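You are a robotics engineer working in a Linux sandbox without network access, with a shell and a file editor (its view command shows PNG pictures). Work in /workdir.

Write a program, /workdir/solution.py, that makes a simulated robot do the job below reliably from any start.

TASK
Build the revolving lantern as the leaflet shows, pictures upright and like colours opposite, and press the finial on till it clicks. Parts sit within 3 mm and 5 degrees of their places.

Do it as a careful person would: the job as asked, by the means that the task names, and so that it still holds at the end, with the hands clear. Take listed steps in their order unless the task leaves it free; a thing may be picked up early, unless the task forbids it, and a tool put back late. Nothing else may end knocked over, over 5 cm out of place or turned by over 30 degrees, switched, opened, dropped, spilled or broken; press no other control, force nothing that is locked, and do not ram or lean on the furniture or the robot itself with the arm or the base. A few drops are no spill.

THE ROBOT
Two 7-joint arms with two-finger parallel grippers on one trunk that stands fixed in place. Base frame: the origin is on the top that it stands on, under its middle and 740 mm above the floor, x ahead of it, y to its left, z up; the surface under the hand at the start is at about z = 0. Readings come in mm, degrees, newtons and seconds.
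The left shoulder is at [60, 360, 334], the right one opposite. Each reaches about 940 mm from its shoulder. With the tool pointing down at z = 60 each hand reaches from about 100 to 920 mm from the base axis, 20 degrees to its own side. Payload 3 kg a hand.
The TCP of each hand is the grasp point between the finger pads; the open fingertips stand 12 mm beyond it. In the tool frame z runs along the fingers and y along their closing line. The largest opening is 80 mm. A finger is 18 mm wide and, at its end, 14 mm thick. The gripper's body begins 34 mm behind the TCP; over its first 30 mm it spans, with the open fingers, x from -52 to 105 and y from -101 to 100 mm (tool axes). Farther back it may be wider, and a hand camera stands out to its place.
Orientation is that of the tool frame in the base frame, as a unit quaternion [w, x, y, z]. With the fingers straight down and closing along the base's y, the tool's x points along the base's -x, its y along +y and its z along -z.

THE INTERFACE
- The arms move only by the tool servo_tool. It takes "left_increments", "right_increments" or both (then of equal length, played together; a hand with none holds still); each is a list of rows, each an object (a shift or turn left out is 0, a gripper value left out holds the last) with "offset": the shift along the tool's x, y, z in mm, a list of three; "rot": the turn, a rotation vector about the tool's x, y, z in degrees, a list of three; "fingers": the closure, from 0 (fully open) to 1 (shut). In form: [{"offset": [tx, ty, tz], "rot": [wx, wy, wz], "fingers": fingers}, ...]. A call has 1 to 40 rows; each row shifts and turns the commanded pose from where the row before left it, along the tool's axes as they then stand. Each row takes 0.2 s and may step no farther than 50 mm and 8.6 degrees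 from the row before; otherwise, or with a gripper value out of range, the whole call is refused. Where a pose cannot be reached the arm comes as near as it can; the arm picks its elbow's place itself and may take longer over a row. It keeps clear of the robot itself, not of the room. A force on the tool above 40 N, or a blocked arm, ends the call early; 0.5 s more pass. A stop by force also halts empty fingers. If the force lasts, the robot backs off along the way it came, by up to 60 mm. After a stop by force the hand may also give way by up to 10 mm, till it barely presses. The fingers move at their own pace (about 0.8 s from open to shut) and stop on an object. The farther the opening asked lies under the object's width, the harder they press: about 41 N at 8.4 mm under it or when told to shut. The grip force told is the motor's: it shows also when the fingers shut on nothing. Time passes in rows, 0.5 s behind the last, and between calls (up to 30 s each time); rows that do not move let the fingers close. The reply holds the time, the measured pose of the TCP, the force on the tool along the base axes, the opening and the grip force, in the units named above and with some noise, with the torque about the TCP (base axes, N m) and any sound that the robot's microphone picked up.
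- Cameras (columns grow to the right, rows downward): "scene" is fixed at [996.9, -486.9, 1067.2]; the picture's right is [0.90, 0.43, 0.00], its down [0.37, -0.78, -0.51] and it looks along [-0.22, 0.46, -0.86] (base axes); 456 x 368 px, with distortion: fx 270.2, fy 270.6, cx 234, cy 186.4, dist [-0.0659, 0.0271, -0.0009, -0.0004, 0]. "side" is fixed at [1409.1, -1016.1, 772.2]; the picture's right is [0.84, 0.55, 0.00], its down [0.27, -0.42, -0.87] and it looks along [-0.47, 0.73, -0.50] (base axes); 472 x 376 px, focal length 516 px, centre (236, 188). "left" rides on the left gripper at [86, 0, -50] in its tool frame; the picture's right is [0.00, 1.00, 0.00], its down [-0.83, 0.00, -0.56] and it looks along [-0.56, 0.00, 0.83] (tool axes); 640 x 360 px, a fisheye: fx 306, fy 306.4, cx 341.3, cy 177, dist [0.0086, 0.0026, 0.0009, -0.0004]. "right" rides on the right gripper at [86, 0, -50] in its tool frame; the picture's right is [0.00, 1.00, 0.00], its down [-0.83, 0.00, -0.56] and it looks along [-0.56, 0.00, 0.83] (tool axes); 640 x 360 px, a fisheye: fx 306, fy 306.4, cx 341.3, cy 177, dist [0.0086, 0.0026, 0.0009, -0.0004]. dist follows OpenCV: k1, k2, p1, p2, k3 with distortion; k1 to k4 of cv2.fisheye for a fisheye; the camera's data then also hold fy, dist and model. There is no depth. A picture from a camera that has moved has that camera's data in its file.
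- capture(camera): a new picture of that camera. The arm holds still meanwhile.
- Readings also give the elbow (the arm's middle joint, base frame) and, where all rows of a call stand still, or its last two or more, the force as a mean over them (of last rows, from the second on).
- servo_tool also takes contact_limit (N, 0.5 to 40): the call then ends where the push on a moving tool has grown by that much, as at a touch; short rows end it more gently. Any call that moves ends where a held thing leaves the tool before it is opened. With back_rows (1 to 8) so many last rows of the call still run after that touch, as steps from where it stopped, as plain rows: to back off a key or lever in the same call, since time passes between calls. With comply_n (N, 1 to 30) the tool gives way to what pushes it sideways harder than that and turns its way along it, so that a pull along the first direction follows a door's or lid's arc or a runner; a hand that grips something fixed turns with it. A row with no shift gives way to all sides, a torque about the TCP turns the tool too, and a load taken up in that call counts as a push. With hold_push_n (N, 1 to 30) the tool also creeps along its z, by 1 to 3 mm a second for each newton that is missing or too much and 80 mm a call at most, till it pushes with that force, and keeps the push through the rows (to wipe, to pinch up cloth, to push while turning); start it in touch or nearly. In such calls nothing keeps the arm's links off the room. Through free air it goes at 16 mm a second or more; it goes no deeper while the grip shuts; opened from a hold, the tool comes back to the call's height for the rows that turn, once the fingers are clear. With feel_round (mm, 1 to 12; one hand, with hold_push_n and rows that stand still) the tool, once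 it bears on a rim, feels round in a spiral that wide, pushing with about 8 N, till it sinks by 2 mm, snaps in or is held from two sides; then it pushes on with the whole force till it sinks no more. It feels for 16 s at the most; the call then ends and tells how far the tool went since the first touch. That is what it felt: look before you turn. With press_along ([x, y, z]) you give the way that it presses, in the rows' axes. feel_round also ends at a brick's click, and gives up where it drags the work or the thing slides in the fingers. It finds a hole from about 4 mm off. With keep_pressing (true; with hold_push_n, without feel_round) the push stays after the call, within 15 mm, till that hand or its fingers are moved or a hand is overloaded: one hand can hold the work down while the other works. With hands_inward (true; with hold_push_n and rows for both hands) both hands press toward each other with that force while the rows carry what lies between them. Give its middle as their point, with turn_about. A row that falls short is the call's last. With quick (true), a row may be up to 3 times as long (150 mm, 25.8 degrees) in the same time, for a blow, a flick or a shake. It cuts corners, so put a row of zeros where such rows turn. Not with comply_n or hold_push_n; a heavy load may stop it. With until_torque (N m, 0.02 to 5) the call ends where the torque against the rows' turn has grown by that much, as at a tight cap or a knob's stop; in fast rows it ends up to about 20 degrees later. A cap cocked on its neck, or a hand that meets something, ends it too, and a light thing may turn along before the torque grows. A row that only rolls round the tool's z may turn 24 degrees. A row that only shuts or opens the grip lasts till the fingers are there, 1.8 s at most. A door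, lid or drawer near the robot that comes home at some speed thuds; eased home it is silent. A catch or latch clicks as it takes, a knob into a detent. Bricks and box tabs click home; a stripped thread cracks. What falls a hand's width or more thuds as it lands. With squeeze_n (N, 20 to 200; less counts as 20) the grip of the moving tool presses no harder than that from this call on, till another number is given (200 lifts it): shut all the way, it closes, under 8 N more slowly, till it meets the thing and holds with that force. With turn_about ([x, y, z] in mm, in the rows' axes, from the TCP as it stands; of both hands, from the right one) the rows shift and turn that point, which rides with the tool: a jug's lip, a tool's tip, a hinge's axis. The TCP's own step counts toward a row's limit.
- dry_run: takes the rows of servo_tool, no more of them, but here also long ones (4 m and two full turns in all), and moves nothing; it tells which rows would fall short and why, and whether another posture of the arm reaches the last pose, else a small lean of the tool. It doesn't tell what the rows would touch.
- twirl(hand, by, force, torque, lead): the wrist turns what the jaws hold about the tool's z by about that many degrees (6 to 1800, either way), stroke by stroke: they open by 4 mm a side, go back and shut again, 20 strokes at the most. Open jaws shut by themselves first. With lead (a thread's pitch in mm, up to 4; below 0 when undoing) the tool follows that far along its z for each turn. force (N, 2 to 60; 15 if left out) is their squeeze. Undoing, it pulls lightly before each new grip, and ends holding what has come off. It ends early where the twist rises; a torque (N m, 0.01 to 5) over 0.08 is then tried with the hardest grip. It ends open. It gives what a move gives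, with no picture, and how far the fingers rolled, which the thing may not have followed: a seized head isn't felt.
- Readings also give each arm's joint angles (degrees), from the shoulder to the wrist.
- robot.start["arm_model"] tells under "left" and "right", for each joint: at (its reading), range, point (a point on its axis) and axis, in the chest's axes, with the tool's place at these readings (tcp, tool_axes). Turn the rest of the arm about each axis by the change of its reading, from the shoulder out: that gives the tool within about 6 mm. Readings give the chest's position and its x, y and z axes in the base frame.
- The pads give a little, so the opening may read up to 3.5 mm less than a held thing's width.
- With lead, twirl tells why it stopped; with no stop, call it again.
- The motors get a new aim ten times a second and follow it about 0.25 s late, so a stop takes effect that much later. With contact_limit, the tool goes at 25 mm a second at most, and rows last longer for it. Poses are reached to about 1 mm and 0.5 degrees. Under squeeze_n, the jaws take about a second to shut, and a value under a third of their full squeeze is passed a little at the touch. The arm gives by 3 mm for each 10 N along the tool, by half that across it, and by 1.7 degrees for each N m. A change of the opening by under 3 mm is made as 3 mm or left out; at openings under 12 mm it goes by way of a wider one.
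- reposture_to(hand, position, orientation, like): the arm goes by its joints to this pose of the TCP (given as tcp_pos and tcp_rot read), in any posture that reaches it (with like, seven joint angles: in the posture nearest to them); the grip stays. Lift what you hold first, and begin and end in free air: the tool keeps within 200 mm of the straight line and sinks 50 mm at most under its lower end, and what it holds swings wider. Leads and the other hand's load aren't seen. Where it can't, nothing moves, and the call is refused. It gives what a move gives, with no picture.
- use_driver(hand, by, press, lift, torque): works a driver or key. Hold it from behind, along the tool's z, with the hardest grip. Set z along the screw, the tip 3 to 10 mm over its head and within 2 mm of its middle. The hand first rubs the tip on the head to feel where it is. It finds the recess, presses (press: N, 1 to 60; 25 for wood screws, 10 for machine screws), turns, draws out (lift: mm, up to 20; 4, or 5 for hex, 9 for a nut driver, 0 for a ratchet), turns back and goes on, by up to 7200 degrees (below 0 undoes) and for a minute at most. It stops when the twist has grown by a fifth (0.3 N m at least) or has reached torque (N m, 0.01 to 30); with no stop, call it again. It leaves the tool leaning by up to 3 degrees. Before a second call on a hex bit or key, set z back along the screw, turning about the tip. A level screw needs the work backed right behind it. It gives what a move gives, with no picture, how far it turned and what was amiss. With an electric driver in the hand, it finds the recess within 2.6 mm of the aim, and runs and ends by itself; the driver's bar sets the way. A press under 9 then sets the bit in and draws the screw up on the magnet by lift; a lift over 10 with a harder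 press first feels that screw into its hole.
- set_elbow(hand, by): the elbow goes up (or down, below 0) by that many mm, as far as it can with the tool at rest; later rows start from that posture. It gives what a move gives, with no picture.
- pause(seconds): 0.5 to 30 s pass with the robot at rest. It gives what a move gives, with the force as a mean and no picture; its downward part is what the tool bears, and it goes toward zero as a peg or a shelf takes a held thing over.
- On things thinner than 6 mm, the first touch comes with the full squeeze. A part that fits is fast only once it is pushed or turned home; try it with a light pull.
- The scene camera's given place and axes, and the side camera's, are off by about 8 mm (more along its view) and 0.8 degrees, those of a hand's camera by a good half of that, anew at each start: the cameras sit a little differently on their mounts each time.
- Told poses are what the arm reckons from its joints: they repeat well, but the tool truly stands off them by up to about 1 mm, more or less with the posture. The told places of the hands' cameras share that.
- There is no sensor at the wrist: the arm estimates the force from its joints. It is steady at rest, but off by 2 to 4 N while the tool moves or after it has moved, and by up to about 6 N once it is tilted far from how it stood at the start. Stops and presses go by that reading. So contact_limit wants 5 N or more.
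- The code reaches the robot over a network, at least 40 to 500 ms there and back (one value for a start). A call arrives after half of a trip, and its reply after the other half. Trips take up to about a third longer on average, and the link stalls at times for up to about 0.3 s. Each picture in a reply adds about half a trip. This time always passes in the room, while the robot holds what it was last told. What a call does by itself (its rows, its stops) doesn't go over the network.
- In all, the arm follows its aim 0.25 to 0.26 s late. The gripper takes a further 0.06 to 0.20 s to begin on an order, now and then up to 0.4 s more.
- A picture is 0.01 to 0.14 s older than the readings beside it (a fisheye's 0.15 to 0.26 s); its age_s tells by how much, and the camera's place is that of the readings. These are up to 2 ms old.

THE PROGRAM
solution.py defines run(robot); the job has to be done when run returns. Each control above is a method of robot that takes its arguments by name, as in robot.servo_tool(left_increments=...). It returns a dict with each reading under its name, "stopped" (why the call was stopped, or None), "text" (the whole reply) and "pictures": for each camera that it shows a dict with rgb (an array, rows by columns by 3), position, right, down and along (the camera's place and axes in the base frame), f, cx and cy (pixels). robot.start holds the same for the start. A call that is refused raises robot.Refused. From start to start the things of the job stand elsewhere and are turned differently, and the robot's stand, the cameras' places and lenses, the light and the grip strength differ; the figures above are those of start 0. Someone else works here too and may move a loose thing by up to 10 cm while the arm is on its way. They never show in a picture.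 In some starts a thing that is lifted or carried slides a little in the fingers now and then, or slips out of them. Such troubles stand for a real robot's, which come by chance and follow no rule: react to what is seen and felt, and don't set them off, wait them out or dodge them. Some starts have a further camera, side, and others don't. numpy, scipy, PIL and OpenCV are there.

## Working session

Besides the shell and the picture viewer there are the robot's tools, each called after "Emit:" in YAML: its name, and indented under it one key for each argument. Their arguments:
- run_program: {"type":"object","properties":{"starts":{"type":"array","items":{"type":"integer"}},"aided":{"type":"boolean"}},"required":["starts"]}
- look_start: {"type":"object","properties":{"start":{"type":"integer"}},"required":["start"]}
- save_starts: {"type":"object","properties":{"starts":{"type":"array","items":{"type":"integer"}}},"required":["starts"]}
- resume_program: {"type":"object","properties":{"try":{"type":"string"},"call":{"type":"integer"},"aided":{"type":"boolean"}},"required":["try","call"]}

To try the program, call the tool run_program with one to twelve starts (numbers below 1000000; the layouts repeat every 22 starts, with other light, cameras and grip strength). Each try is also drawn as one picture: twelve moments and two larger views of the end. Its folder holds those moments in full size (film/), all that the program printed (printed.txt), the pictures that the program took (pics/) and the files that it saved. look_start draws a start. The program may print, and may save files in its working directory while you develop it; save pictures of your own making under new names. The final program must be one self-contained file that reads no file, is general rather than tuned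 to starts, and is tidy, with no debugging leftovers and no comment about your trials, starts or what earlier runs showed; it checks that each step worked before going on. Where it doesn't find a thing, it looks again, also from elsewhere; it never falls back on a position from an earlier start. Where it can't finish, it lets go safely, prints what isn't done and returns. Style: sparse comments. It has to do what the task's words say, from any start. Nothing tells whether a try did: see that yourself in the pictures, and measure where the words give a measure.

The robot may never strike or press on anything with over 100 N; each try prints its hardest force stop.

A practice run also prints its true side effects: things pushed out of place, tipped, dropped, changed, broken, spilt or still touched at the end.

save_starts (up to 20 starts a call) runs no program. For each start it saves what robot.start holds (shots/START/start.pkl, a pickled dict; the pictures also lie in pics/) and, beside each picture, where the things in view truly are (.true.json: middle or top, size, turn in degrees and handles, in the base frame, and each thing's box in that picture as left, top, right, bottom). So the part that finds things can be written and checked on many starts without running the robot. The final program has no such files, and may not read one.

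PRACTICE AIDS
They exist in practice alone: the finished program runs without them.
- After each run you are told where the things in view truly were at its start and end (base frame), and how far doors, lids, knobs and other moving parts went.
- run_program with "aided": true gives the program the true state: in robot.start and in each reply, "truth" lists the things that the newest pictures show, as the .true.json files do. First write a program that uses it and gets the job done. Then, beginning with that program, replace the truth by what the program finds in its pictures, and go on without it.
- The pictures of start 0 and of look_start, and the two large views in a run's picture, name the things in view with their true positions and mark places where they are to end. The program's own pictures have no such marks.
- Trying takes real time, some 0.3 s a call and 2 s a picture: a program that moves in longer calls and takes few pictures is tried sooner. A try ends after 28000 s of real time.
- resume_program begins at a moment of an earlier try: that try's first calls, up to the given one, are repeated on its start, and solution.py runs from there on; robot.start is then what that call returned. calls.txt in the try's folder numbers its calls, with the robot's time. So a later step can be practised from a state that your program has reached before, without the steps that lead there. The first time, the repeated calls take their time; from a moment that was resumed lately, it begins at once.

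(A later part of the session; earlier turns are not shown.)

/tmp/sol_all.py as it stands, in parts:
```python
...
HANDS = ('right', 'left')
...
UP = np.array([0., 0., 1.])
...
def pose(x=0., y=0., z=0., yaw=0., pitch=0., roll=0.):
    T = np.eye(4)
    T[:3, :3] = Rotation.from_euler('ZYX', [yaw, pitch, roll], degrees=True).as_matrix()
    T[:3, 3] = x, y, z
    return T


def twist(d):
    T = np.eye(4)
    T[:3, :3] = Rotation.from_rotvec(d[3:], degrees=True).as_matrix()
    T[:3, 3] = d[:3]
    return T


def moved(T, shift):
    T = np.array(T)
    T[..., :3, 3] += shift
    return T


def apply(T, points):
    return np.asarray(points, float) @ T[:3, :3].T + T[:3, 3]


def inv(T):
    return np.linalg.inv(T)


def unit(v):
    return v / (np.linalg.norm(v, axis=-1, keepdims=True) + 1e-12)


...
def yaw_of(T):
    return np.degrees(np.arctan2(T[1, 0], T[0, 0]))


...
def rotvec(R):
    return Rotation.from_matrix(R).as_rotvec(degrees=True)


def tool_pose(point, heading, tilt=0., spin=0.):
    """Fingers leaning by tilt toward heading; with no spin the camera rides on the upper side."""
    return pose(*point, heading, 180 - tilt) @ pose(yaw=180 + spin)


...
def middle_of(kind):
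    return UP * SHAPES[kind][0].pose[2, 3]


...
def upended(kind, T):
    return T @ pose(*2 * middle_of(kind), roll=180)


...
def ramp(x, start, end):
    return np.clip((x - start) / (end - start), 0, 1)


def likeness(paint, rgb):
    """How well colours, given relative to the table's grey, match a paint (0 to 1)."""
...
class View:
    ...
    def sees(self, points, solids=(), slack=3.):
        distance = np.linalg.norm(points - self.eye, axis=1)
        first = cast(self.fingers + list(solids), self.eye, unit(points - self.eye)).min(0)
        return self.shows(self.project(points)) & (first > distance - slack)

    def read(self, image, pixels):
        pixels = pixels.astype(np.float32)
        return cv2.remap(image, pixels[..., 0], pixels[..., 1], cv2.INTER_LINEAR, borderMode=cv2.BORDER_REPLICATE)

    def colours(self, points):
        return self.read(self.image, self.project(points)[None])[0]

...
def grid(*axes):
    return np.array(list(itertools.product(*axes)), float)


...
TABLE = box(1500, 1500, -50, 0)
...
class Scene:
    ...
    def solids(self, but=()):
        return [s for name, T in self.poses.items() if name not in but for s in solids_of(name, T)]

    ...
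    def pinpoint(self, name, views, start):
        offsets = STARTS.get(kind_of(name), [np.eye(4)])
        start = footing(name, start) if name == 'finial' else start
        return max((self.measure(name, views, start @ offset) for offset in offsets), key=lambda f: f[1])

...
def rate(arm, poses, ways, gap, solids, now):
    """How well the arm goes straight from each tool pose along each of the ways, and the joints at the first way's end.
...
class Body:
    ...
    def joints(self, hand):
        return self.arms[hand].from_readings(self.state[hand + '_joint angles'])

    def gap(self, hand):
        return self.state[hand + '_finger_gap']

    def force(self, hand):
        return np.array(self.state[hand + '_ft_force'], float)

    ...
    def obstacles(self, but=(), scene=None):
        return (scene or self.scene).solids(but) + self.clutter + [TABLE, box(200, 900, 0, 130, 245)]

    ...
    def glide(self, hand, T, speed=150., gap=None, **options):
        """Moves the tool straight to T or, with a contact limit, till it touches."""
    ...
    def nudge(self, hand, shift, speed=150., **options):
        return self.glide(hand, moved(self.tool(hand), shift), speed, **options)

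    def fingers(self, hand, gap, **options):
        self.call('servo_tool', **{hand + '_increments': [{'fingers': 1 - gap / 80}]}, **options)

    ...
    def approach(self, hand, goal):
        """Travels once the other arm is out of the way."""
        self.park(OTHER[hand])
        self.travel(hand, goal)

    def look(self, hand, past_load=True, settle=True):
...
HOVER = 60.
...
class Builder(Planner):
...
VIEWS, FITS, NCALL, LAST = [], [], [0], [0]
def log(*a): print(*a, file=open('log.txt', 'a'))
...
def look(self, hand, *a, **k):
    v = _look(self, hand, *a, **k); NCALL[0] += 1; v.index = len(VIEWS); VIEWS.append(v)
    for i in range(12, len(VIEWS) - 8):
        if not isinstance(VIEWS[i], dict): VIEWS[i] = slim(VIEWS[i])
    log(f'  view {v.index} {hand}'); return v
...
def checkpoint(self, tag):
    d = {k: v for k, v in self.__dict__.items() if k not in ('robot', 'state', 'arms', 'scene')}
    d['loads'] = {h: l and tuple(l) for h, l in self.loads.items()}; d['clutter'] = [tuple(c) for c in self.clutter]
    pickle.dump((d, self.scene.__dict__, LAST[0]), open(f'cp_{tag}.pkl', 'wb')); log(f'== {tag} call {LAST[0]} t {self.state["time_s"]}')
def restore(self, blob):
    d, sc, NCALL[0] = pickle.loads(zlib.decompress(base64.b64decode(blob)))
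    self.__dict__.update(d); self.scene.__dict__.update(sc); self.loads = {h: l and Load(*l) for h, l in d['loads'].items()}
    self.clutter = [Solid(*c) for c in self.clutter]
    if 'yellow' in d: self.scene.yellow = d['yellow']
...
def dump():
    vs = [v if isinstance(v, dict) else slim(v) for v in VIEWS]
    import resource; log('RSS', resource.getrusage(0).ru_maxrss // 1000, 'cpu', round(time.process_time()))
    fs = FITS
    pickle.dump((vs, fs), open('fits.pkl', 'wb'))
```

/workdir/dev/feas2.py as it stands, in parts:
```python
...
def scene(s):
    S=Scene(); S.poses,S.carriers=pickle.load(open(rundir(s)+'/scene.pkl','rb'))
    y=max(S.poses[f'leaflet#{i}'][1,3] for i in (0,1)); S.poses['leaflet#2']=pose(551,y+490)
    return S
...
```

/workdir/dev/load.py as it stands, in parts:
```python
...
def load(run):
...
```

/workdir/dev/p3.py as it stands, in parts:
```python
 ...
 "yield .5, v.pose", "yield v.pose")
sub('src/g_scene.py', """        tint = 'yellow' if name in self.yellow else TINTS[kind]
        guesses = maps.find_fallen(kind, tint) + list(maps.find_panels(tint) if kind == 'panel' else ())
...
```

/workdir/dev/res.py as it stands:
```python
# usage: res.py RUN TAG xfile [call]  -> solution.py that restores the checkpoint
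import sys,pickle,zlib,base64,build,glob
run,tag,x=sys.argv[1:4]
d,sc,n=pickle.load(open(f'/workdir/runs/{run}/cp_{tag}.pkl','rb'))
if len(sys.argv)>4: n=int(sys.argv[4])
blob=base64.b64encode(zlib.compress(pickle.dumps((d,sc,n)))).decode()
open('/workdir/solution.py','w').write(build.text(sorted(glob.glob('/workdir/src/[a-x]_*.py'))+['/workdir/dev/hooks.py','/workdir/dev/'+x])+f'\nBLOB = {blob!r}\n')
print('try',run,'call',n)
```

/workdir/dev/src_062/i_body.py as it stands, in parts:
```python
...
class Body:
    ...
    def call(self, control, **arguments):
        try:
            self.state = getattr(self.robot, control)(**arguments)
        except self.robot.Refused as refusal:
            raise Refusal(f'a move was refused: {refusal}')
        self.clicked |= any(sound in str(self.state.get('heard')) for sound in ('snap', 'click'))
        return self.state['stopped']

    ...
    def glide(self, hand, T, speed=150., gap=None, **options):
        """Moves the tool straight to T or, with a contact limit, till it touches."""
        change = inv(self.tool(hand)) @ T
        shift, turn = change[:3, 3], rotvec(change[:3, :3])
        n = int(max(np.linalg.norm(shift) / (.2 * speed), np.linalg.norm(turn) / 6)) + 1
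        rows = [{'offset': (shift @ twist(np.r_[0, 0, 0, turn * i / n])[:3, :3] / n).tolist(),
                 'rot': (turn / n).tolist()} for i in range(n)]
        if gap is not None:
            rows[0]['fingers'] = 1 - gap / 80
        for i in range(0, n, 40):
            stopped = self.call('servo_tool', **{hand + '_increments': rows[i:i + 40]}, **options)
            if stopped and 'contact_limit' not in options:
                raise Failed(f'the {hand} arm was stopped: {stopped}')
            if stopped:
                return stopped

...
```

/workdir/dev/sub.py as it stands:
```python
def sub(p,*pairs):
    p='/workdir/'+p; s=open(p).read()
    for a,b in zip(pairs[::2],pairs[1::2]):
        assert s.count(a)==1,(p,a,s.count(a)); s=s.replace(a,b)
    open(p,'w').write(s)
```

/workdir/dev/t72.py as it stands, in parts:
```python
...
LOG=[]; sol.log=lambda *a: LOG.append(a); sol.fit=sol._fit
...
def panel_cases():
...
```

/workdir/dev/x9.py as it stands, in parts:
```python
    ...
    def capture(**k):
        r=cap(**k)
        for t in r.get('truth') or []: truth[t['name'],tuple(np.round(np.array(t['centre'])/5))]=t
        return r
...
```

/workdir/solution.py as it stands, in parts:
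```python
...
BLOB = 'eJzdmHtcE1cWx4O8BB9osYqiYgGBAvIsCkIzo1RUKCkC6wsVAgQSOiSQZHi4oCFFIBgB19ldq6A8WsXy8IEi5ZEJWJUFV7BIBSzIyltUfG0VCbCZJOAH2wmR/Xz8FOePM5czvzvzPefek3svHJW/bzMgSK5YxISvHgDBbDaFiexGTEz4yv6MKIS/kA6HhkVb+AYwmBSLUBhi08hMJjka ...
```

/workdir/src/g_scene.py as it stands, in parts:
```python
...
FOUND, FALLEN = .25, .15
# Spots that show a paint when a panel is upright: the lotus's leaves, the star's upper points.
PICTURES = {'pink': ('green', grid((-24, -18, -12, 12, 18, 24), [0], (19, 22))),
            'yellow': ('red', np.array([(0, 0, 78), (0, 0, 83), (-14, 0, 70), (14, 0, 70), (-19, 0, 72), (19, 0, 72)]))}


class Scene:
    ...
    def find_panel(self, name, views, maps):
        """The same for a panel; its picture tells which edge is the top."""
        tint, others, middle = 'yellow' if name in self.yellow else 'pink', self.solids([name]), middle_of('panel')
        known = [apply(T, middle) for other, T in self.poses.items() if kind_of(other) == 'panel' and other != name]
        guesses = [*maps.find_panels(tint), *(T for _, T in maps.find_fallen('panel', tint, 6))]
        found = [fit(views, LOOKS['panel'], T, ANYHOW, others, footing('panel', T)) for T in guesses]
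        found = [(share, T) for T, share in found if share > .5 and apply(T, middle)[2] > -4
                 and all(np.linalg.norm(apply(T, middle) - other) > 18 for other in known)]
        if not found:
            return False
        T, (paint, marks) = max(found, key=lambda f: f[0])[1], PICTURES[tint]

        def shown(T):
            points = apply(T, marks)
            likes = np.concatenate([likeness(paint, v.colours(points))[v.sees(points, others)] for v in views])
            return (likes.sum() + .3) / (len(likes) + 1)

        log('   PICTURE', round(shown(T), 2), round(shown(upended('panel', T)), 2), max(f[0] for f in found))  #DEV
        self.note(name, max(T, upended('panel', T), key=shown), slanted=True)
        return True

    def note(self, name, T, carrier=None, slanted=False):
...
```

View /workdir/view/v.png

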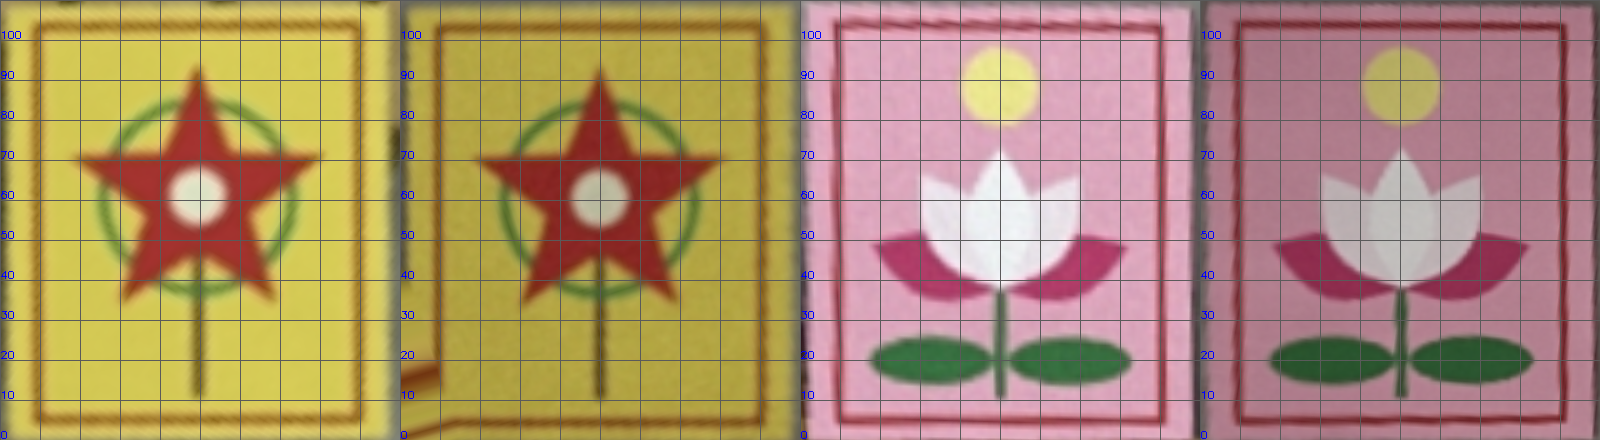

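```bash
cd /workdir/dev; cat > /tmp/e.py <<'E'
from sub import sub
sub('src/g_scene.py',
'''# Spots that show a paint when a panel is upright: the lotus's leaves, the star's upper points.
PICTURES = {'pink': ('green', grid((-24, -18, -12, 12, 18, 24), [0], (19, 22))),
            'yellow': ('red', np.array([(0, 0, 78), (0, 0, 83), (-14, 0, 70), (14, 0, 70), (-19, 0, 72), (19, 0, 72)]))}
''','''# Spots (x, z) in the right half of each picture that are dark only when it is upright.
PICTURES = {'pink': [(15, 20), (20, 20), (25, 20), (17, 41), (21, 44), (25, 46)],
            'yellow': [(3, 74), (2.5, 78), (7, 69), (21, 69), (2, 50)]}
''',
'''        T, (paint, marks) = max(found, key=lambda f: f[0])[1], PICTURES[tint]

        def shown(T):
            points = apply(T, marks)
            likes = np.concatenate([likeness(paint, v.colours(points))[v.sees(points, others)] for v in views])
            return (likes.sum() + .3) / (len(likes) + 1)

        log('   PICTURE', round(shown(T), 2), round(shown(upended('panel', T)), 2), max(f[0] for f in found))  #DEV
        self.note(name, max(T, upended('panel', T), key=shown), slanted=True)
        return True
''','''        T = max(found, key=lambda f: f[0])[1]

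        def darkness(T):
            total = 0
            for v in views:
                towards = unit(v.eye - apply(T, middle)) @ T[:3, 1]
                face = moved(T, 2 * np.sign(towards) * T[:3, 1])
                marks = apply(face, [(s * x, 0, z) for x, z in PICTURES[tint] for s in (-1, 1)])
                ground = np.median(v.colours(apply(face, grid(range(-36, 37, 12), [0], range(10, 100, 11))))[:, 1])
                total += towards**2 * ramp(v.colours(marks)[:, 1] / ground, .8, .4)[v.sees(marks, others)].sum()
            return total

        log('   PICTURE', round(darkness(T), 2), round(darkness(upended('panel', T)), 2), max(f[0] for f in found))  #DEV
        self.note(name, max(T, upended('panel', T), key=darkness), slanted=True)
        return True
''')
E
PYTHONPATH=. python /tmp/e.py; cat sub.py; cat > t76.py <<'E'
from t72 import *
D=pickle.load(open('panels_all.pkl','rb'))
for i,(r,name,sc,cl,views,last,tr) in enumerate(panel_cases()):
    T=D[i][3]['poses'][name]; sc.poses[name]=T
    class M:
        def find_panels(s,t): return [T]
        def find_fallen(s,*a): return []
    sc.find_panel(name,views,M()); print(i,name in sc.yellow,LOG[-1],round(sc.poses[name][2,2],2)); D[i][3]['poses'][name]=sc.poses[name]
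pickle.dump(D,open('panels_all.pkl','wb'))
E
python t76.py
```

```text
def sub(p,*pairs):
    p='/workdir/'+p; s=open(p).read()
    for a,b in zip(pairs[::2],pairs[1::2]):
        assert s.count(a)==1,(p,a,s.count(a)); s=s.replace(a,b)
    open(p,'w').write(s)
0 False ('   PICTURE', np.float64(35.85), np.float64(0.07), 0.7133766805204339) -0.01
1 True ('   PICTURE', np.float64(25.57), np.float64(0.65), 0.6300569927554954) 0.77
2 False ('   PICTURE', np.float64(32.07), np.float64(0.0), 0.6844457880247273) 0.09
3 True ('   PICTURE', np.float64(35.15), np.float64(0.35), 0.8681679220365819) 0.26
4 True ('   PICTURE', np.float64(47.05), np.float64(0.61), 0.8849770366832863) -0.0
5 True ('   PICTURE', np.float64(0.24), np.float64(5.31), 0.7072685822096331) 0.96
6 False ('   PICTURE', np.float64(34.7), np.float64(0.0), 0.7167726296910746) -0.01
7 False ('   PICTURE', np.float64(24.24), np.float64(0.0), 0.8113270370417061) -0.04
8 True ('   PICTURE', np.float64(52.62), np.float64(0.71), 0.8822359140560212) -0.0
9 True ('   PICTURE', np.float64(51.51), np.float64(0.45), 0.7911584579491987) 0.01
10 False ('   PICTURE', np.float64(38.65), np.float64(0.0), 0.7446588262839317) -0.17
11 False ('   PICTURE', np.float64(33.3), np.float64(0.0), 0.7580146903552085) 0.73
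12 True ('   PICTURE', np.float64(26.94), np.float64(0.24), 0.8144329738009142) -0.01
13 False ('   PICTURE', np.float64(0.01), np.float64(3.67), 0.8476838554956179) 0.99
14 False ('   PICTURE', np.float64(30.08), np.float64(0.0), 0.8789935077135558) 0.0
```

```bash
cd /workdir/dev; cat > x13.py <<'E'
def truth(b, hand, word='lantern panel'):
    r = b.robot.capture(camera=hand); NCALL[0] += 1
    return [(t['name'][:12], t['centre'], t.get('yaw'), t.get('tilt')) for t in r.get('truth') or [] if (word in t['name'] and t['centre'][0] < 700) or 'base' in t['name']]
def run(robot):
    b = Builder(robot); restore(b, BLOB); name = 'panel#1'
    try:
        hand = 'left'; print(robot.start['truth'][0])
        H = b.scene.poses['base'] @ pose(-70, -35, 0, -90); L = 109
        goal = H @ pose(y=-L / 2 - 7, z=2, roll=90) @ pose(z=-54.5)
        b.scene.poses[name] = pose(547, -128, 2, -57, 0, 90) @ pose(z=-54.5)
        for _ in range(4):
            T, share = b.scene.pinpoint(name, [b.look(hand)], b.scene.poses[name]); b.scene.poses[name] = T
            c = apply(T, middle_of('panel')); turn = yaw_of(goal @ inv(T)); shift = apply(goal, middle_of('panel')) - c
            print('at', c, share, turn, shift, truth(b, hand))
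            if abs(turn) < 5 and np.linalg.norm(shift[:2]) < 6: break
            tool = tool_pose(np.r_[c[:2], 17], 180 + 30); tool = min((tool, tool @ pose(yaw=180)), key=lambda G: abs(yaw_of(inv(b.tool(hand)) @ G)))
            b.glide(hand, moved(tool, 6 * UP), 60, gap=80); b.glide(hand, moved(tool, -6 * UP), 10, contact_limit=5)
            G = b.tool(hand); G2 = moved(G, shift * [1, 1, 0]); G2[:3, :3] = pose(yaw=turn)[:3, :3] @ G[:3, :3]
            b.glide(hand, G2, 20, hold_push_n=5); b.nudge(hand, 90 * UP, 60)
            b.scene.poses[name] = pose(*(c + shift), yaw_of(T) + .7 * turn, 0, 90) @ pose(z=-54.5)
        best = (0,)
        for hand in HANDS:
            tools = np.array([H @ pose(y=-L + 24 - 22, z=17 + 9 * abs(np.sin(np.radians(t))), roll=5) @ tool_pose((0, 0, 0), 0, t, s) for t in (0, 15, -15) for s in (0, 180)])
            ways = [HOVER * UP] + [H[:3, :3] @ [0, 30 + L - L * np.cos(a), L * np.sin(a)] for a in np.radians([0, 30, 60, 95])]
            s, q = rate(b.arms[hand], tools, ways, 50, b.obstacles([name]), b.joints(hand)); print(hand, s.round(2)); s[2:] *= .6; k = s.argmax()
            if s[k] > best[0]: best = (s[k], hand, tools[k], q[k])
        _, hand, tool, q = best
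        b.fingers(hand, 50); b.approach(hand, q); checkpoint(b, 'ready'); print(hand, truth(b, hand))
        b.glide(hand, moved(tool, 5 * UP), 40); b.glide(hand, moved(tool, -6 * UP), 8, contact_limit=5)
        print('down', (inv(H) @ b.tool(hand))[:3, 3], b.force(hand))
        start = moved(b.tool(hand), .5 * UP); b.glide(hand, start, 10)
        def at(deg):
            a = np.radians(deg); R = L - 2.5 * ramp(deg, 50, 75)
            return moved(start, H[:3, :3] @ [0, 22 + 3 + 8 * ramp(deg, 0, 50) + L - R * np.cos(a), R * np.sin(a)])
        b.glide(hand, at(0), 15); print(0, b.force(hand), truth(b, hand))
        for deg in range(5, 96, 5):
            b.glide(hand, at(deg), 20)
            if deg in (5, 15, 30, 50, 70, 85, 95): print(deg, b.force(hand), truth(b, hand))
        b.nudge(hand, 4 * UP, 20); print('up', truth(b, hand))
        b.nudge(hand, -22 * H[:3, 1], 40); b.nudge(hand, -22 * UP, 30, contact_limit=6); b.fingers(hand, 0); print(b.gap(hand), truth(b, hand))
        b.nudge(hand, 40 * UP, 30); print(b.gap(hand), truth(b, hand))
    except Exception: print(traceback.format_exc()[-600:])
    finally: dump()
E
tail -3 ../runs/066_start2/calls.txt; python res.py 065_start2 laid x13.py 127
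```

```text
125 249.1 s capture
126 250.9 s servo_tool
127 251.0 s capture
try 065_start2 call 127
```

Emit:
resume_program:
  try: "066_start2"
  call: 127
  aided: true

```text
start 2: the program ran to its end; ended at 289 s after 28 calls; force stops 0; side effects: none; picture: runs/067_start2/film.png
truly, at the start (base frame, mm): lantern base middle [687.0, -79.0, 11.0], turned 96.0 degrees; lantern light middle [847.0, -47.0, 9.0], turned -130.0 degrees; spindle middle [728.0, 48.0, 47.0], turned 98.0 degrees; paper drum middle [868.0, 45.0, 36.0], turned -163.0 degrees; grooved post middle [723.0, 87.0, 73.0], turned 98.0 degrees; grooved post middle [717.0, 127.0, 73.0], turned 98.0 degrees; grooved post middle [712.0, 167.0, 73.0], turned 98.0 degrees; grooved post middle [707.0, 206.0, 73.0], turned 98.0 degrees; yellow lantern panel middle [859.0, 366.0, 63.0], turned 120.0 degrees; pink lantern panel middle [830.0, 349.0, 63.0], turned 120.0 degrees; yellow lantern panel middle [797.0, 330.0, 63.0], turned 120.0 degrees; pink lantern panel middle [765.0, 311.0, 63.0], turned 120.0 degrees; top frame middle [815.0, -462.0, 14.0], turned 92.0 degrees; lantern roof middle [794.0, -278.0, 31.0], turned 14.0 degrees; finial middle [812.0, -167.0, 9.0], turned 159.0 degrees; beater middle [405.0, -294.0, 63.0], turned -90.0 degrees
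truly, at the end (base frame, mm): lantern base middle [687.0, -79.0, 11.0], turned 96.0 degrees; lantern light middle [847.0, -47.0, 9.0], turned -130.0 degrees; spindle middle [728.0, 48.0, 47.0], turned 98.0 degrees; paper drum middle [868.0, 45.0, 36.0], turned -163.0 degrees; grooved post middle [723.0, 87.0, 73.0], turned 98.0 degrees; grooved post middle [717.0, 127.0, 73.0], turned 98.0 degrees; grooved post middle [712.0, 167.0, 73.0], turned 98.0 degrees; grooved post middle [707.0, 206.0, 73.0], turned 98.0 degrees; yellow lantern panel middle [859.0, 366.0, 63.0], turned 120.0 degrees; pink lantern panel middle [559.0, -127.0, 2.0], turned -80.0 degrees; yellow lantern panel middle [795.0, 329.0, 63.0], turned 120.0 degrees; pink lantern panel middle [764.0, 311.0, 63.0], turned 120.0 degrees; top frame middle [815.0, -462.0, 14.0], turned 92.0 degrees; lantern roof middle [794.0, -278.0, 31.0], turned 14.0 degrees; finial middle [812.0, -167.0, 9.0], turned 159.0 degrees; beater middle [405.0, -294.0, 63.0], turned -90.0 degrees
{'name': 'lantern base', 'centre': [687.0, -79.0, 11.0], 'size': [140.0, 140.0, 22.0], 'yaw': 96.0, 'tilt': 0, 'foot_top_z': [0.0, 22.0]}
at [ 546.57 -127.8     0.57] 0.9677357319247933 -27.533171782077854 [14.33  1.43  1.43] [('lantern base', [687.0, -79.0, 11.0], 96.0, 0), ('pink lantern', [547.0, -128.0, 2.0], -57.0, 90)]
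at [ 559.15 -124.61    2.68] 0.3778298264227541 -18.754063211562677 [ 1.75 -1.76 -0.68] [('lantern base', [687.0, -79.0, 11.0], 96.0, 0), ('pink lantern', [554.0, -127.0, 2.0], -65.0, 90)]
at [ 555.57 -126.      1.03] 0.9437727191178074 -12.084159518201242 [ 5.34 -0.37  0.97] [('lantern base', [687.0, -79.0, 11.0], 96.0, 0), ('pink lantern', [556.0, -126.0, 2.0], -72.0, 90)]
at [ 559.24 -126.29    0.15] 0.8644977220549033 -5.160036294316423 [ 1.66 -0.08  1.85] [('lantern base', [687.0, -79.0, 11.0], 96.0, 0), ('pink lantern', [560.0, -126.0, 2.0], -79.0, 90)]
right [0. 0. 0. 0. 0. 0.]
left [0. 0. 0. 0. 0. 0.]
Traceback (most recent call last):
  File "solution.py", line 2187, in run
    _, hand, tool, q = best
    ^^^^^^^^^^^^^^^^
ValueError: not enough values to unpack (expected 4, got 1)
```

```bash
cd /workdir/dev; python - <<'E'
s=open('x13.py').read()
a=s.index("        for _ in range(4):"); b=s.index("        best = (0,)")
s=s[:a]+"        b.scene.poses[name] = pose(559, -127, 2, -80, 0, 90) @ pose(z=-54.5); b.obstacles = lambda but=(), scene=None: b.scene.solids(but) + [TABLE]\n"+s[b:]
s=s.replace("print(robot.start['truth'][0])","")
open('x13.py','w').write(s)
E
tail -1 ../runs/067_start2/calls.txt; python res.py 065_start2 laid x13.py 155
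```

```text
155 289.4 s servo_tool
try 065_start2 call 155
```

Emit:
resume_program:
  try: "067_start2"
  call: 155
  aided: true

```text
start 2: the program ran to its end; ended at 294 s after 3 calls; force stops 0; side effects: none; picture: runs/068_start2/film.png
truly, at the start (base frame, mm): lantern base middle [687.0, -79.0, 11.0], turned 96.0 degrees; lantern light middle [847.0, -47.0, 9.0], turned -130.0 degrees; spindle middle [728.0, 48.0, 47.0], turned 98.0 degrees; paper drum middle [868.0, 45.0, 36.0], turned -163.0 degrees; grooved post middle [723.0, 87.0, 73.0], turned 98.0 degrees; grooved post middle [717.0, 127.0, 73.0], turned 98.0 degrees; grooved post middle [712.0, 167.0, 73.0], turned 98.0 degrees; grooved post middle [707.0, 206.0, 73.0], turned 98.0 degrees; yellow lantern panel middle [859.0, 366.0, 63.0], turned 120.0 degrees; pink lantern panel middle [830.0, 349.0, 63.0], turned 120.0 degrees; yellow lantern panel middle [797.0, 330.0, 63.0], turned 120.0 degrees; pink lantern panel middle [765.0, 311.0, 63.0], turned 120.0 degrees; top frame middle [815.0, -462.0, 14.0], turned 92.0 degrees; lantern roof middle [794.0, -278.0, 31.0], turned 14.0 degrees; finial middle [812.0, -167.0, 9.0], turned 159.0 degrees; beater middle [405.0, -294.0, 63.0], turned -90.0 degrees
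truly, at the end (base frame, mm): lantern base middle [687.0, -79.0, 11.0], turned 96.0 degrees; lantern light middle [847.0, -47.0, 9.0], turned -130.0 degrees; spindle middle [728.0, 48.0, 47.0], turned 98.0 degrees; paper drum middle [868.0, 45.0, 36.0], turned -163.0 degrees; grooved post middle [723.0, 87.0, 73.0], turned 98.0 degrees; grooved post middle [717.0, 127.0, 73.0], turned 98.0 degrees; grooved post middle [712.0, 167.0, 73.0], turned 98.0 degrees; grooved post middle [707.0, 206.0, 73.0], turned 98.0 degrees; yellow lantern panel middle [859.0, 366.0, 63.0], turned 120.0 degrees; pink lantern panel middle [559.0, -127.0, 2.0], turned -80.0 degrees; yellow lantern panel middle [795.0, 329.0, 63.0], turned 120.0 degrees; pink lantern panel middle [764.0, 311.0, 63.0], turned 120.0 degrees; top frame middle [815.0, -462.0, 14.0], turned 92.0 degrees; lantern roof middle [794.0, -278.0, 31.0], turned 14.0 degrees; finial middle [812.0, -167.0, 9.0], turned 159.0 degrees; xylophone board middle [350.0, -100.0, 9.0], turned -90.0 degrees
right [0.79 0.83 0.96 0.77 0.   0.22]
left [0.   0.95 0.81 0.97 0.   0.17]
Traceback (most recent call last):
  File "solution.py", line 2179, in run
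    b.fingers(hand, 50); b.approach(hand, q); checkpoint(b, 'ready'); print(hand, truth(b, hand))
                                              ~~~~~~~~~~^^^^^^^^^^^^
  File "solution.py", line 2147, in checkpoint
    pickle.dump((d, self.scene.__dict__, LAST[0]), open(f'cp_{tag}.pkl', 'wb')); log(f'== {tag} call {LAST[0]} t {self.state["time_s"]}')
    ~~~~~~~~~~~^^^^^^^^^^^^^^^^^^^^^^^^^^^^^^^^^^^^^^^^^^^^^^^^^^^^^^^^^^^^^^^^
AttributeError: Can't get local object 'run.<locals>.<lambda>'
```

```bash
cd /workdir/dev; sed -i "s/ checkpoint(b, 'ready');//" x13.py; python res.py 065_start2 laid x13.py 155
```

```text
try 065_start2 call 155
```

Emit:
resume_program:
  try: "067_start2"
  call: 155
  aided: true

```text
start 2: the program ran to its end; ended at 332 s after 43 calls; force stops 0; side effects: none; picture: runs/069_start2/film.png
truly, at the start (base frame, mm): lantern base middle [687.0, -79.0, 11.0], turned 96.0 degrees; lantern light middle [847.0, -47.0, 9.0], turned -130.0 degrees; spindle middle [728.0, 48.0, 47.0], turned 98.0 degrees; paper drum middle [868.0, 45.0, 36.0], turned -163.0 degrees; grooved post middle [723.0, 87.0, 73.0], turned 98.0 degrees; grooved post middle [717.0, 127.0, 73.0], turned 98.0 degrees; grooved post middle [712.0, 167.0, 73.0], turned 98.0 degrees; grooved post middle [707.0, 206.0, 73.0], turned 98.0 degrees; yellow lantern panel middle [859.0, 366.0, 63.0], turned 120.0 degrees; pink lantern panel middle [830.0, 349.0, 63.0], turned 120.0 degrees; yellow lantern panel middle [797.0, 330.0, 63.0], turned 120.0 degrees; pink lantern panel middle [765.0, 311.0, 63.0], turned 120.0 degrees; top frame middle [815.0, -462.0, 14.0], turned 92.0 degrees; lantern roof middle [794.0, -278.0, 31.0], turned 14.0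 degrees; finial middle [812.0, -167.0, 9.0], turned 159.0 degrees; beater middle [405.0, -294.0, 63.0], turned -90.0 degrees
truly, at the end (base frame, mm): lantern base middle [691.0, -78.0, 11.0], turned 97.0 degrees; lantern light middle [847.0, -47.0, 9.0], turned -130.0 degrees; spindle middle [728.0, 48.0, 47.0], turned 98.0 degrees; paper drum middle [868.0, 45.0, 36.0], turned -163.0 degrees; grooved post middle [723.0, 87.0, 73.0], turned 98.0 degrees; grooved post middle [717.0, 127.0, 73.0], turned 98.0 degrees; grooved post middle [712.0, 167.0, 73.0], turned 98.0 degrees; grooved post middle [707.0, 206.0, 73.0], turned 98.0 degrees; yellow lantern panel middle [859.0, 366.0, 63.0], turned 120.0 degrees; pink lantern panel middle [571.0, -126.0, 2.0], turned -83.0 degrees; yellow lantern panel middle [795.0, 329.0, 63.0], turned 120.0 degrees; pink lantern panel middle [764.0, 311.0, 63.0], turned 120.0 degrees; top frame middle [815.0, -462.0, 14.0], turned 92.0 degrees; lantern roof middle [794.0, -278.0, 31.0], turned 14.0 degrees; finial middle [812.0, -167.0, 9.0], turned 159.0 degrees; post stand middle [717.0, 127.0, 9.0], turned 98.0 degrees
right [0.79 0.83 0.96 0.77 0.   0.22]
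left [0.   0.95 0.81 0.97 0.   0.17]
left [('lantern base', [687.0, -79.0, 11.0], 96.0, 0), ('pink lantern', [559.0, -127.0, 2.0], -80.0, 90)]
down [  -0.05 -107.34   16.  ] [-0.7  0.9  2.3]
0 [-0.7 -0.2  0.5] [('lantern base', [690.0, -78.0, 11.0], 97.0, 0), ('pink lantern', [571.0, -126.0, 2.0], -83.0, 90)]
5 [-0.3 -0.1 -0.1] [('lantern base', [691.0, -78.0, 11.0], 97.0, 0), ('pink lantern', [571.0, -126.0, 2.0], -83.0, 90)]
15 [-0.1 -0.4 -0.4] [('lantern base', [691.0, -78.0, 11.0], 97.0, 0), ('pink lantern', [571.0, -126.0, 2.0], -83.0, 90)]
30 [-0.7  0.4 -0.2] [('lantern base', [691.0, -78.0, 11.0], 97.0, 0), ('pink lantern', [571.0, -126.0, 2.0], -83.0, 90)]
50 [-0.7 -0.7  0.5] [('lantern base', [691.0, -78.0, 11.0], 97.0, 0), ('pink lantern', [571.0, -126.0, 2.0], -83.0, 90)]
70 [-0.5  0.   0.9] [('lantern base', [691.0, -78.0, 11.0], 97.0, 0), ('pink lantern', [571.0, -126.0, 2.0], -83.0, 90)]
85 [0.  0.6 1.4] [('lantern base', [691.0, -78.0, 11.0], 97.0, 0), ('pink lantern', [571.0, -126.0, 2.0], -83.0, 90)]
95 [ 0.1 -0.9  0.3] [('lantern base', [691.0, -78.0, 11.0], 97.0, 0), ('pink lantern', [571.0, -126.0, 2.0], -83.0, 90)]
up [('lantern base', [691.0, -78.0, 11.0], 97.0, 0), ('pink lantern', [571.0, -126.0, 2.0], -83.0, 90)]
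0.0 [('lantern base', [691.0, -78.0, 11.0], 97.0, 0), ('pink lantern', [571.0, -126.0, 2.0], -83.0, 90)]
0.0 [('lantern base', [691.0, -78.0, 11.0], 97.0, 0), ('pink lantern', [571.0, -126.0, 2.0], -83.0, 90)]
```

```bash
cd /workdir/dev; cat > /tmp/e.py <<'E'
from sub import sub
sub('src/i_body.py',
'''        """Moves the tool straight to T or, with a contact limit, till it touches."""
        change = inv(self.tool(hand)) @ T
        shift, turn = change[:3, 3], rotvec(change[:3, :3])
        n = int(max(np.linalg.norm(shift) / (.2 * speed), np.linalg.norm(turn) / 6)) + 1
        rows = [{'offset': (shift @ twist(np.r_[0, 0, 0, turn * i / n])[:3, :3] / n).tolist(),
                 'rot': (turn / n).tolist()} for i in range(n)]
        if gap is not None:
            rows[0]['fingers'] = 1 - gap / 80
        for i in range(0, n, 40):
''','''        """Moves the tool straight to T, or through several poses; with a contact limit, only till it touches."""
        poses, rows = [self.tool(hand), *np.reshape(T, (-1, 4, 4))], []
        for change in inv(poses[:-1]) @ poses[1:]:
            shift, turn = change[:3, 3], rotvec(change[:3, :3])
            n = int(max(np.linalg.norm(shift) / (.2 * speed), np.linalg.norm(turn) / 6)) + 1
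            rows += [{'offset': (shift @ twist(np.r_[0, 0, 0, turn * i / n])[:3, :3] / n).tolist(),
                      'rot': (turn / n).tolist()} for i in range(n)]
        if gap is not None:
            rows[0]['fingers'] = 1 - gap / 80
        for i in range(0, len(rows), 40):
''')
E
PYTHONPATH=. python /tmp/e.py; cat > x14.py <<'E'
def truth(b, hand, word='lantern panel'):
    r = b.robot.capture(camera=hand); NCALL[0] += 1
    return [(t['centre'], t.get('yaw'), t.get('tilt')) for t in r.get('truth') or [] if (word in t['name'] and t['centre'][0] < 700) or 'base' in t['name']]
def run(robot):
    b = Builder(robot); restore(b, BLOB); name = 'panel#1'; hand = 'left'
    try:
        b.nudge(hand, 30 * UP); b.fingers(hand, 50)
        for roll, gap, lift, slope in ((5, 50, .3, 1), (2.5, 80, .1, 1), (2.5, 80, -.3, .5)):
            base = truth(b, hand)[0]; H = pose(*base[0][:2], 0, base[1] - 90) @ pose(-70, -35, 0, -90); L = 109
            tools = [H @ pose(y=-L + gap / 2 - 1 - 8, z=17, roll=roll) @ tool_pose((0, 0, 0), 0, 0, s) for s in (0, 180)]
            tool = min(tools, key=lambda G: abs(yaw_of(inv(b.tool(hand)) @ G)))
            b.glide(hand, moved(tool, 25 * UP), 80, gap=gap)
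            b.glide(hand, moved(tool, 5 * UP), 40); b.glide(hand, moved(tool, -6 * UP), 8, contact_limit=5)
            print('down', (inv(H) @ b.tool(hand))[:3, 3], b.force(hand))
            start = moved(b.tool(hand), lift * UP); b.glide(hand, start, 10)
            way = [(8, 0), (10, 0), (12, 2 * slope), (14, 6), (16, 14), (20, 28)]
            b.glide(hand, [moved(start, H[:3, :3] @ [0, y, z]) for y, z in way], 12); print(roll, gap, b.force(hand), truth(b, hand))
            b.call('pause', seconds=2); print(truth(b, hand))
            b.nudge(hand, -15 * H[:3, 1], 20)
    except Exception: print(traceback.format_exc()[-600:])
    finally: dump()
E
tail -1 ../runs/069_start2/calls.txt; python res.py 065_start2 laid x14.py 198
```

```text
198 331.5 s capture
try 065_start2 call 198
```

Emit:
resume_program:
  try: "069_start2"
  call: 198
  aided: true

```text
start 2: the program ran to its end; ended at 377 s after 32 calls; force stops 0; side effects: none; picture: runs/070_start2/film.png
truly, at the start (base frame, mm): lantern base middle [687.0, -79.0, 11.0], turned 96.0 degrees; lantern light middle [847.0, -47.0, 9.0], turned -130.0 degrees; spindle middle [728.0, 48.0, 47.0], turned 98.0 degrees; paper drum middle [868.0, 45.0, 36.0], turned -163.0 degrees; grooved post middle [723.0, 87.0, 73.0], turned 98.0 degrees; grooved post middle [717.0, 127.0, 73.0], turned 98.0 degrees; grooved post middle [712.0, 167.0, 73.0], turned 98.0 degrees; grooved post middle [707.0, 206.0, 73.0], turned 98.0 degrees; yellow lantern panel middle [859.0, 366.0, 63.0], turned 120.0 degrees; pink lantern panel middle [830.0, 349.0, 63.0], turned 120.0 degrees; yellow lantern panel middle [797.0, 330.0, 63.0], turned 120.0 degrees; pink lantern panel middle [765.0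, 311.0, 63.0], turned 120.0 degrees; top frame middle [815.0, -462.0, 14.0], turned 92.0 degrees; lantern roof middle [794.0, -278.0, 31.0], turned 14.0 degrees; finial middle [812.0, -167.0, 9.0], turned 159.0 degrees; beater middle [405.0, -294.0, 63.0], turned -90.0 degrees
truly, at the end (base frame, mm): lantern base middle [708.0, -74.0, 11.0], turned 98.0 degrees; lantern light middle [847.0, -47.0, 9.0], turned -130.0 degrees; spindle middle [728.0, 48.0, 47.0], turned 98.0 degrees; paper drum middle [868.0, 45.0, 36.0], turned -163.0 degrees; grooved post middle [723.0, 87.0, 73.0], turned 98.0 degrees; grooved post middle [717.0, 127.0, 73.0], turned 98.0 degrees; grooved post middle [712.0, 167.0, 73.0], turned 98.0 degrees; grooved post middle [707.0, 206.0, 73.0], turned 98.0 degrees; yellow lantern panel middle [859.0, 366.0, 63.0], turned 120.0 degrees; pink lantern panel middle [589.0, -124.0, 2.0], turned -82.0 degrees; yellow lantern panel middle [795.0, 329.0, 63.0], turned 120.0 degrees; pink lantern panel middle [764.0, 311.0, 63.0], turned 120.0 degrees; top frame middle [815.0, -462.0, 14.0], turned 92.0 degrees; lantern roof middle [794.0, -278.0, 31.0], turned 14.0 degrees; finial middle [812.0, -167.0, 9.0], turned 159.0 degrees; xylophone board middle [350.0, -100.0, 9.0], turned -90.0 degrees
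down [  0.21 -92.91  15.9 ] [-1.2  0.7 -0.3]
5 50 [-0.9  0.3  0.5] [([697.0, -76.0, 11.0], 97.0, 0), ([578.0, -125.0, 2.0], -83.0, 90)]
[([697.0, -76.0, 11.0], 97.0, 0), ([578.0, -125.0, 2.0], -83.0, 90)]
down [ -0.02 -77.56  15.  ] [-0.3 -0.6 -0.1]
2.5 80 [-0.7  0.5  0.6] [([702.0, -75.0, 11.0], 97.0, 0), ([583.0, -124.0, 2.0], -83.0, 90)]
[([702.0, -75.0, 11.0], 97.0, 0), ([583.0, -124.0, 2.0], -83.0, 90)]
down [  0.33 -78.01  14.8 ] [-0.5 -0.4  4.4]
2.5 80 [-1.8 -0.7 -0.9] [([708.0, -74.0, 11.0], 98.0, 0), ([589.0, -124.0, 2.0], -82.0, 90)]
[([708.0, -74.0, 11.0], 98.0, 0), ([589.0, -124.0, 2.0], -82.0, 90)]
```

```bash
cd /workdir/dev; cat > x14.py <<'E'
def truth(b, hand, word='lantern panel'):
    r = b.robot.capture(camera=hand); NCALL[0] += 1
    return [(t['centre'], t.get('tilt'), t['foot_top_z']) for t in r.get('truth') or [] if (word in t['name'] and t['centre'][0] < 700) or 'base' in t['name']]
def run(robot):
    b = Builder(robot); restore(b, BLOB); name = 'panel#1'; hand = 'left'
    try:
        b.nudge(hand, 30 * UP); b.fingers(hand, 50)
        for roll, gap, lift, slope in ((4, 70, 0, 1),):
            H = pose(691, -78, 0, 7) @ pose(-70, -35, 0, -90); L = 109
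            tools = [H @ pose(y=-L + gap / 2 - 1 - 8, z=17, roll=roll) @ tool_pose((0, 0, 0), 0, 0, s) for s in (0, 180)]
            tool = min(tools, key=lambda G: abs(yaw_of(inv(b.tool(hand)) @ G)))
            b.glide(hand, moved(tool, 25 * UP), 80, gap=gap)
            b.glide(hand, moved(tool, 5 * UP), 40); b.glide(hand, moved(tool, -6 * UP), 8, contact_limit=5)
            print('down', (inv(H) @ b.tool(hand))[:3, 3], b.force(hand))
            start = moved(b.tool(hand), lift * UP)
            for y, z in [(8, 0), (10, 0), (11, .5), (12, 1), (13, 1.5), (14, 2), (15, 3), (16, 4), (17, 6), (18, 8)]:
                b.glide(hand, moved(start, H[:3, :3] @ [0, y, z]), 12); print(y, z, (inv(H) @ b.tool(hand))[:3, 3], b.force(hand), truth(b, hand))
    except Exception: print(traceback.format_exc()[-600:])
    finally: dump()
E
python res.py 065_start2 laid x14.py 198
```

```text
try 065_start2 call 198
```

Emit:
resume_program:
  try: "069_start2"
  call: 198
  aided: true

```text
start 2: the program ran to its end; ended at 350 s after 25 calls; force stops 0; side effects: none; picture: runs/071_start2/film.png
truly, at the start (base frame, mm): lantern base middle [687.0, -79.0, 11.0], turned 96.0 degrees; lantern light middle [847.0, -47.0, 9.0], turned -130.0 degrees; spindle middle [728.0, 48.0, 47.0], turned 98.0 degrees; paper drum middle [868.0, 45.0, 36.0], turned -163.0 degrees; grooved post middle [723.0, 87.0, 73.0], turned 98.0 degrees; grooved post middle [717.0, 127.0, 73.0], turned 98.0 degrees; grooved post middle [712.0, 167.0, 73.0], turned 98.0 degrees; grooved post middle [707.0, 206.0, 73.0], turned 98.0 degrees; yellow lantern panel middle [859.0, 366.0, 63.0], turned 120.0 degrees; pink lantern panel middle [830.0, 349.0, 63.0], turned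 120.0 degrees; yellow lantern panel middle [797.0, 330.0, 63.0], turned 120.0 degrees; pink lantern panel middle [765.0, 311.0, 63.0], turned 120.0 degrees; top frame middle [815.0, -462.0, 14.0], turned 92.0 degrees; lantern roof middle [794.0, -278.0, 31.0], turned 14.0 degrees; finial middle [812.0, -167.0, 9.0], turned 159.0 degrees; beater middle [405.0, -294.0, 63.0], turned -90.0 degrees
truly, at the end (base frame, mm): lantern base middle [698.0, -76.0, 11.0], turned 97.0 degrees; lantern light middle [847.0, -47.0, 9.0], turned -130.0 degrees; spindle middle [728.0, 48.0, 47.0], turned 98.0 degrees; paper drum middle [868.0, 45.0, 36.0], turned -163.0 degrees; grooved post middle [723.0, 87.0, 73.0], turned 98.0 degrees; grooved post middle [717.0, 127.0, 73.0], turned 98.0 degrees; grooved post middle [712.0, 167.0, 73.0], turned 98.0 degrees; grooved post middle [707.0, 206.0, 73.0], turned 98.0 degrees; yellow lantern panel middle [859.0, 366.0, 63.0], turned 120.0 degrees; pink lantern panel middle [579.0, -126.0, 2.0], turned -83.0 degrees; yellow lantern panel middle [795.0, 329.0, 63.0], turned 120.0 degrees; pink lantern panel middle [764.0, 311.0, 63.0], turned 120.0 degrees; top frame middle [815.0, -462.0, 14.0], turned 92.0 degrees; lantern roof middle [794.0, -278.0, 31.0], turned 14.0 degrees; finial middle [812.0, -167.0, 9.0], turned 159.0 degrees; xylophone board middle [350.0, -100.0, 9.0], turned -90.0 degrees
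down [  0.48 -82.46  15.9 ] [-1.2  0.2  0.4]
8 0 [  0.68 -75.13  15.8 ] [-1.7 -0.3  0.1] [([691.0, -78.0, 11.0], 0, [0.0, 22.0]), ([571.0, -127.0, 2.0], 90, [0.0, 4.0])]
10 0 [  0.28 -72.66  15.9 ] [-1.6  0.5  0.5] [([693.0, -77.0, 11.0], 0, [0.0, 22.0]), ([574.0, -126.0, 2.0], 90, [0.0, 4.0])]
11 0.5 [  0.45 -71.27  17.1 ] [-1.3 -0.1 -0.8] [([695.0, -77.0, 11.0], 0, [0.0, 22.0]), ([575.0, -126.0, 2.0], 89, [0.0, 5.0])]
12 1 [  0.14 -70.53  16.8 ] [-1.8 -0.7 -0.1] [([695.0, -77.0, 11.0], 0, [0.0, 22.0]), ([576.0, -126.0, 2.0], 90, [0.0, 5.0])]
13 1.5 [  0.82 -69.91  16.9 ] [-1.4 -0.4  0.4] [([696.0, -77.0, 11.0], 0, [0.0, 22.0]), ([576.0, -126.0, 2.0], 90, [0.0, 4.0])]
14 2 [  0.18 -67.71  17.7 ] [-1.6  0.5  0.1] [([698.0, -76.0, 11.0], 0, [0.0, 22.0]), ([578.0, -125.0, 2.0], 90, [0.0, 5.0])]
15 3 [  0.86 -67.09  19.3 ] [-1.1  1.1  0. ] [([698.0, -76.0, 11.0], 0, [0.0, 22.0]), ([579.0, -126.0, 3.0], 89, [0.0, 6.0])]
16 4 [  1.05 -67.22  20.1 ] [-0.5  0.6  0.2] [([698.0, -76.0, 11.0], 0, [0.0, 22.0]), ([579.0, -126.0, 2.0], 90, [0.0, 4.0])]
17 6 [ -0.47 -65.62  21.  ] [0.  0.  0.3] [([698.0, -76.0, 11.0], 0, [0.0, 22.0]), ([579.0, -126.0, 2.0], 90, [0.0, 4.0])]
18 8 [  1.05 -64.7   24.8 ] [-0.9  0.5  0.1] [([698.0, -76.0, 11.0], 0, [0.0, 22.0]), ([579.0, -126.0, 2.0], 90, [0.0, 4.0])]
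```

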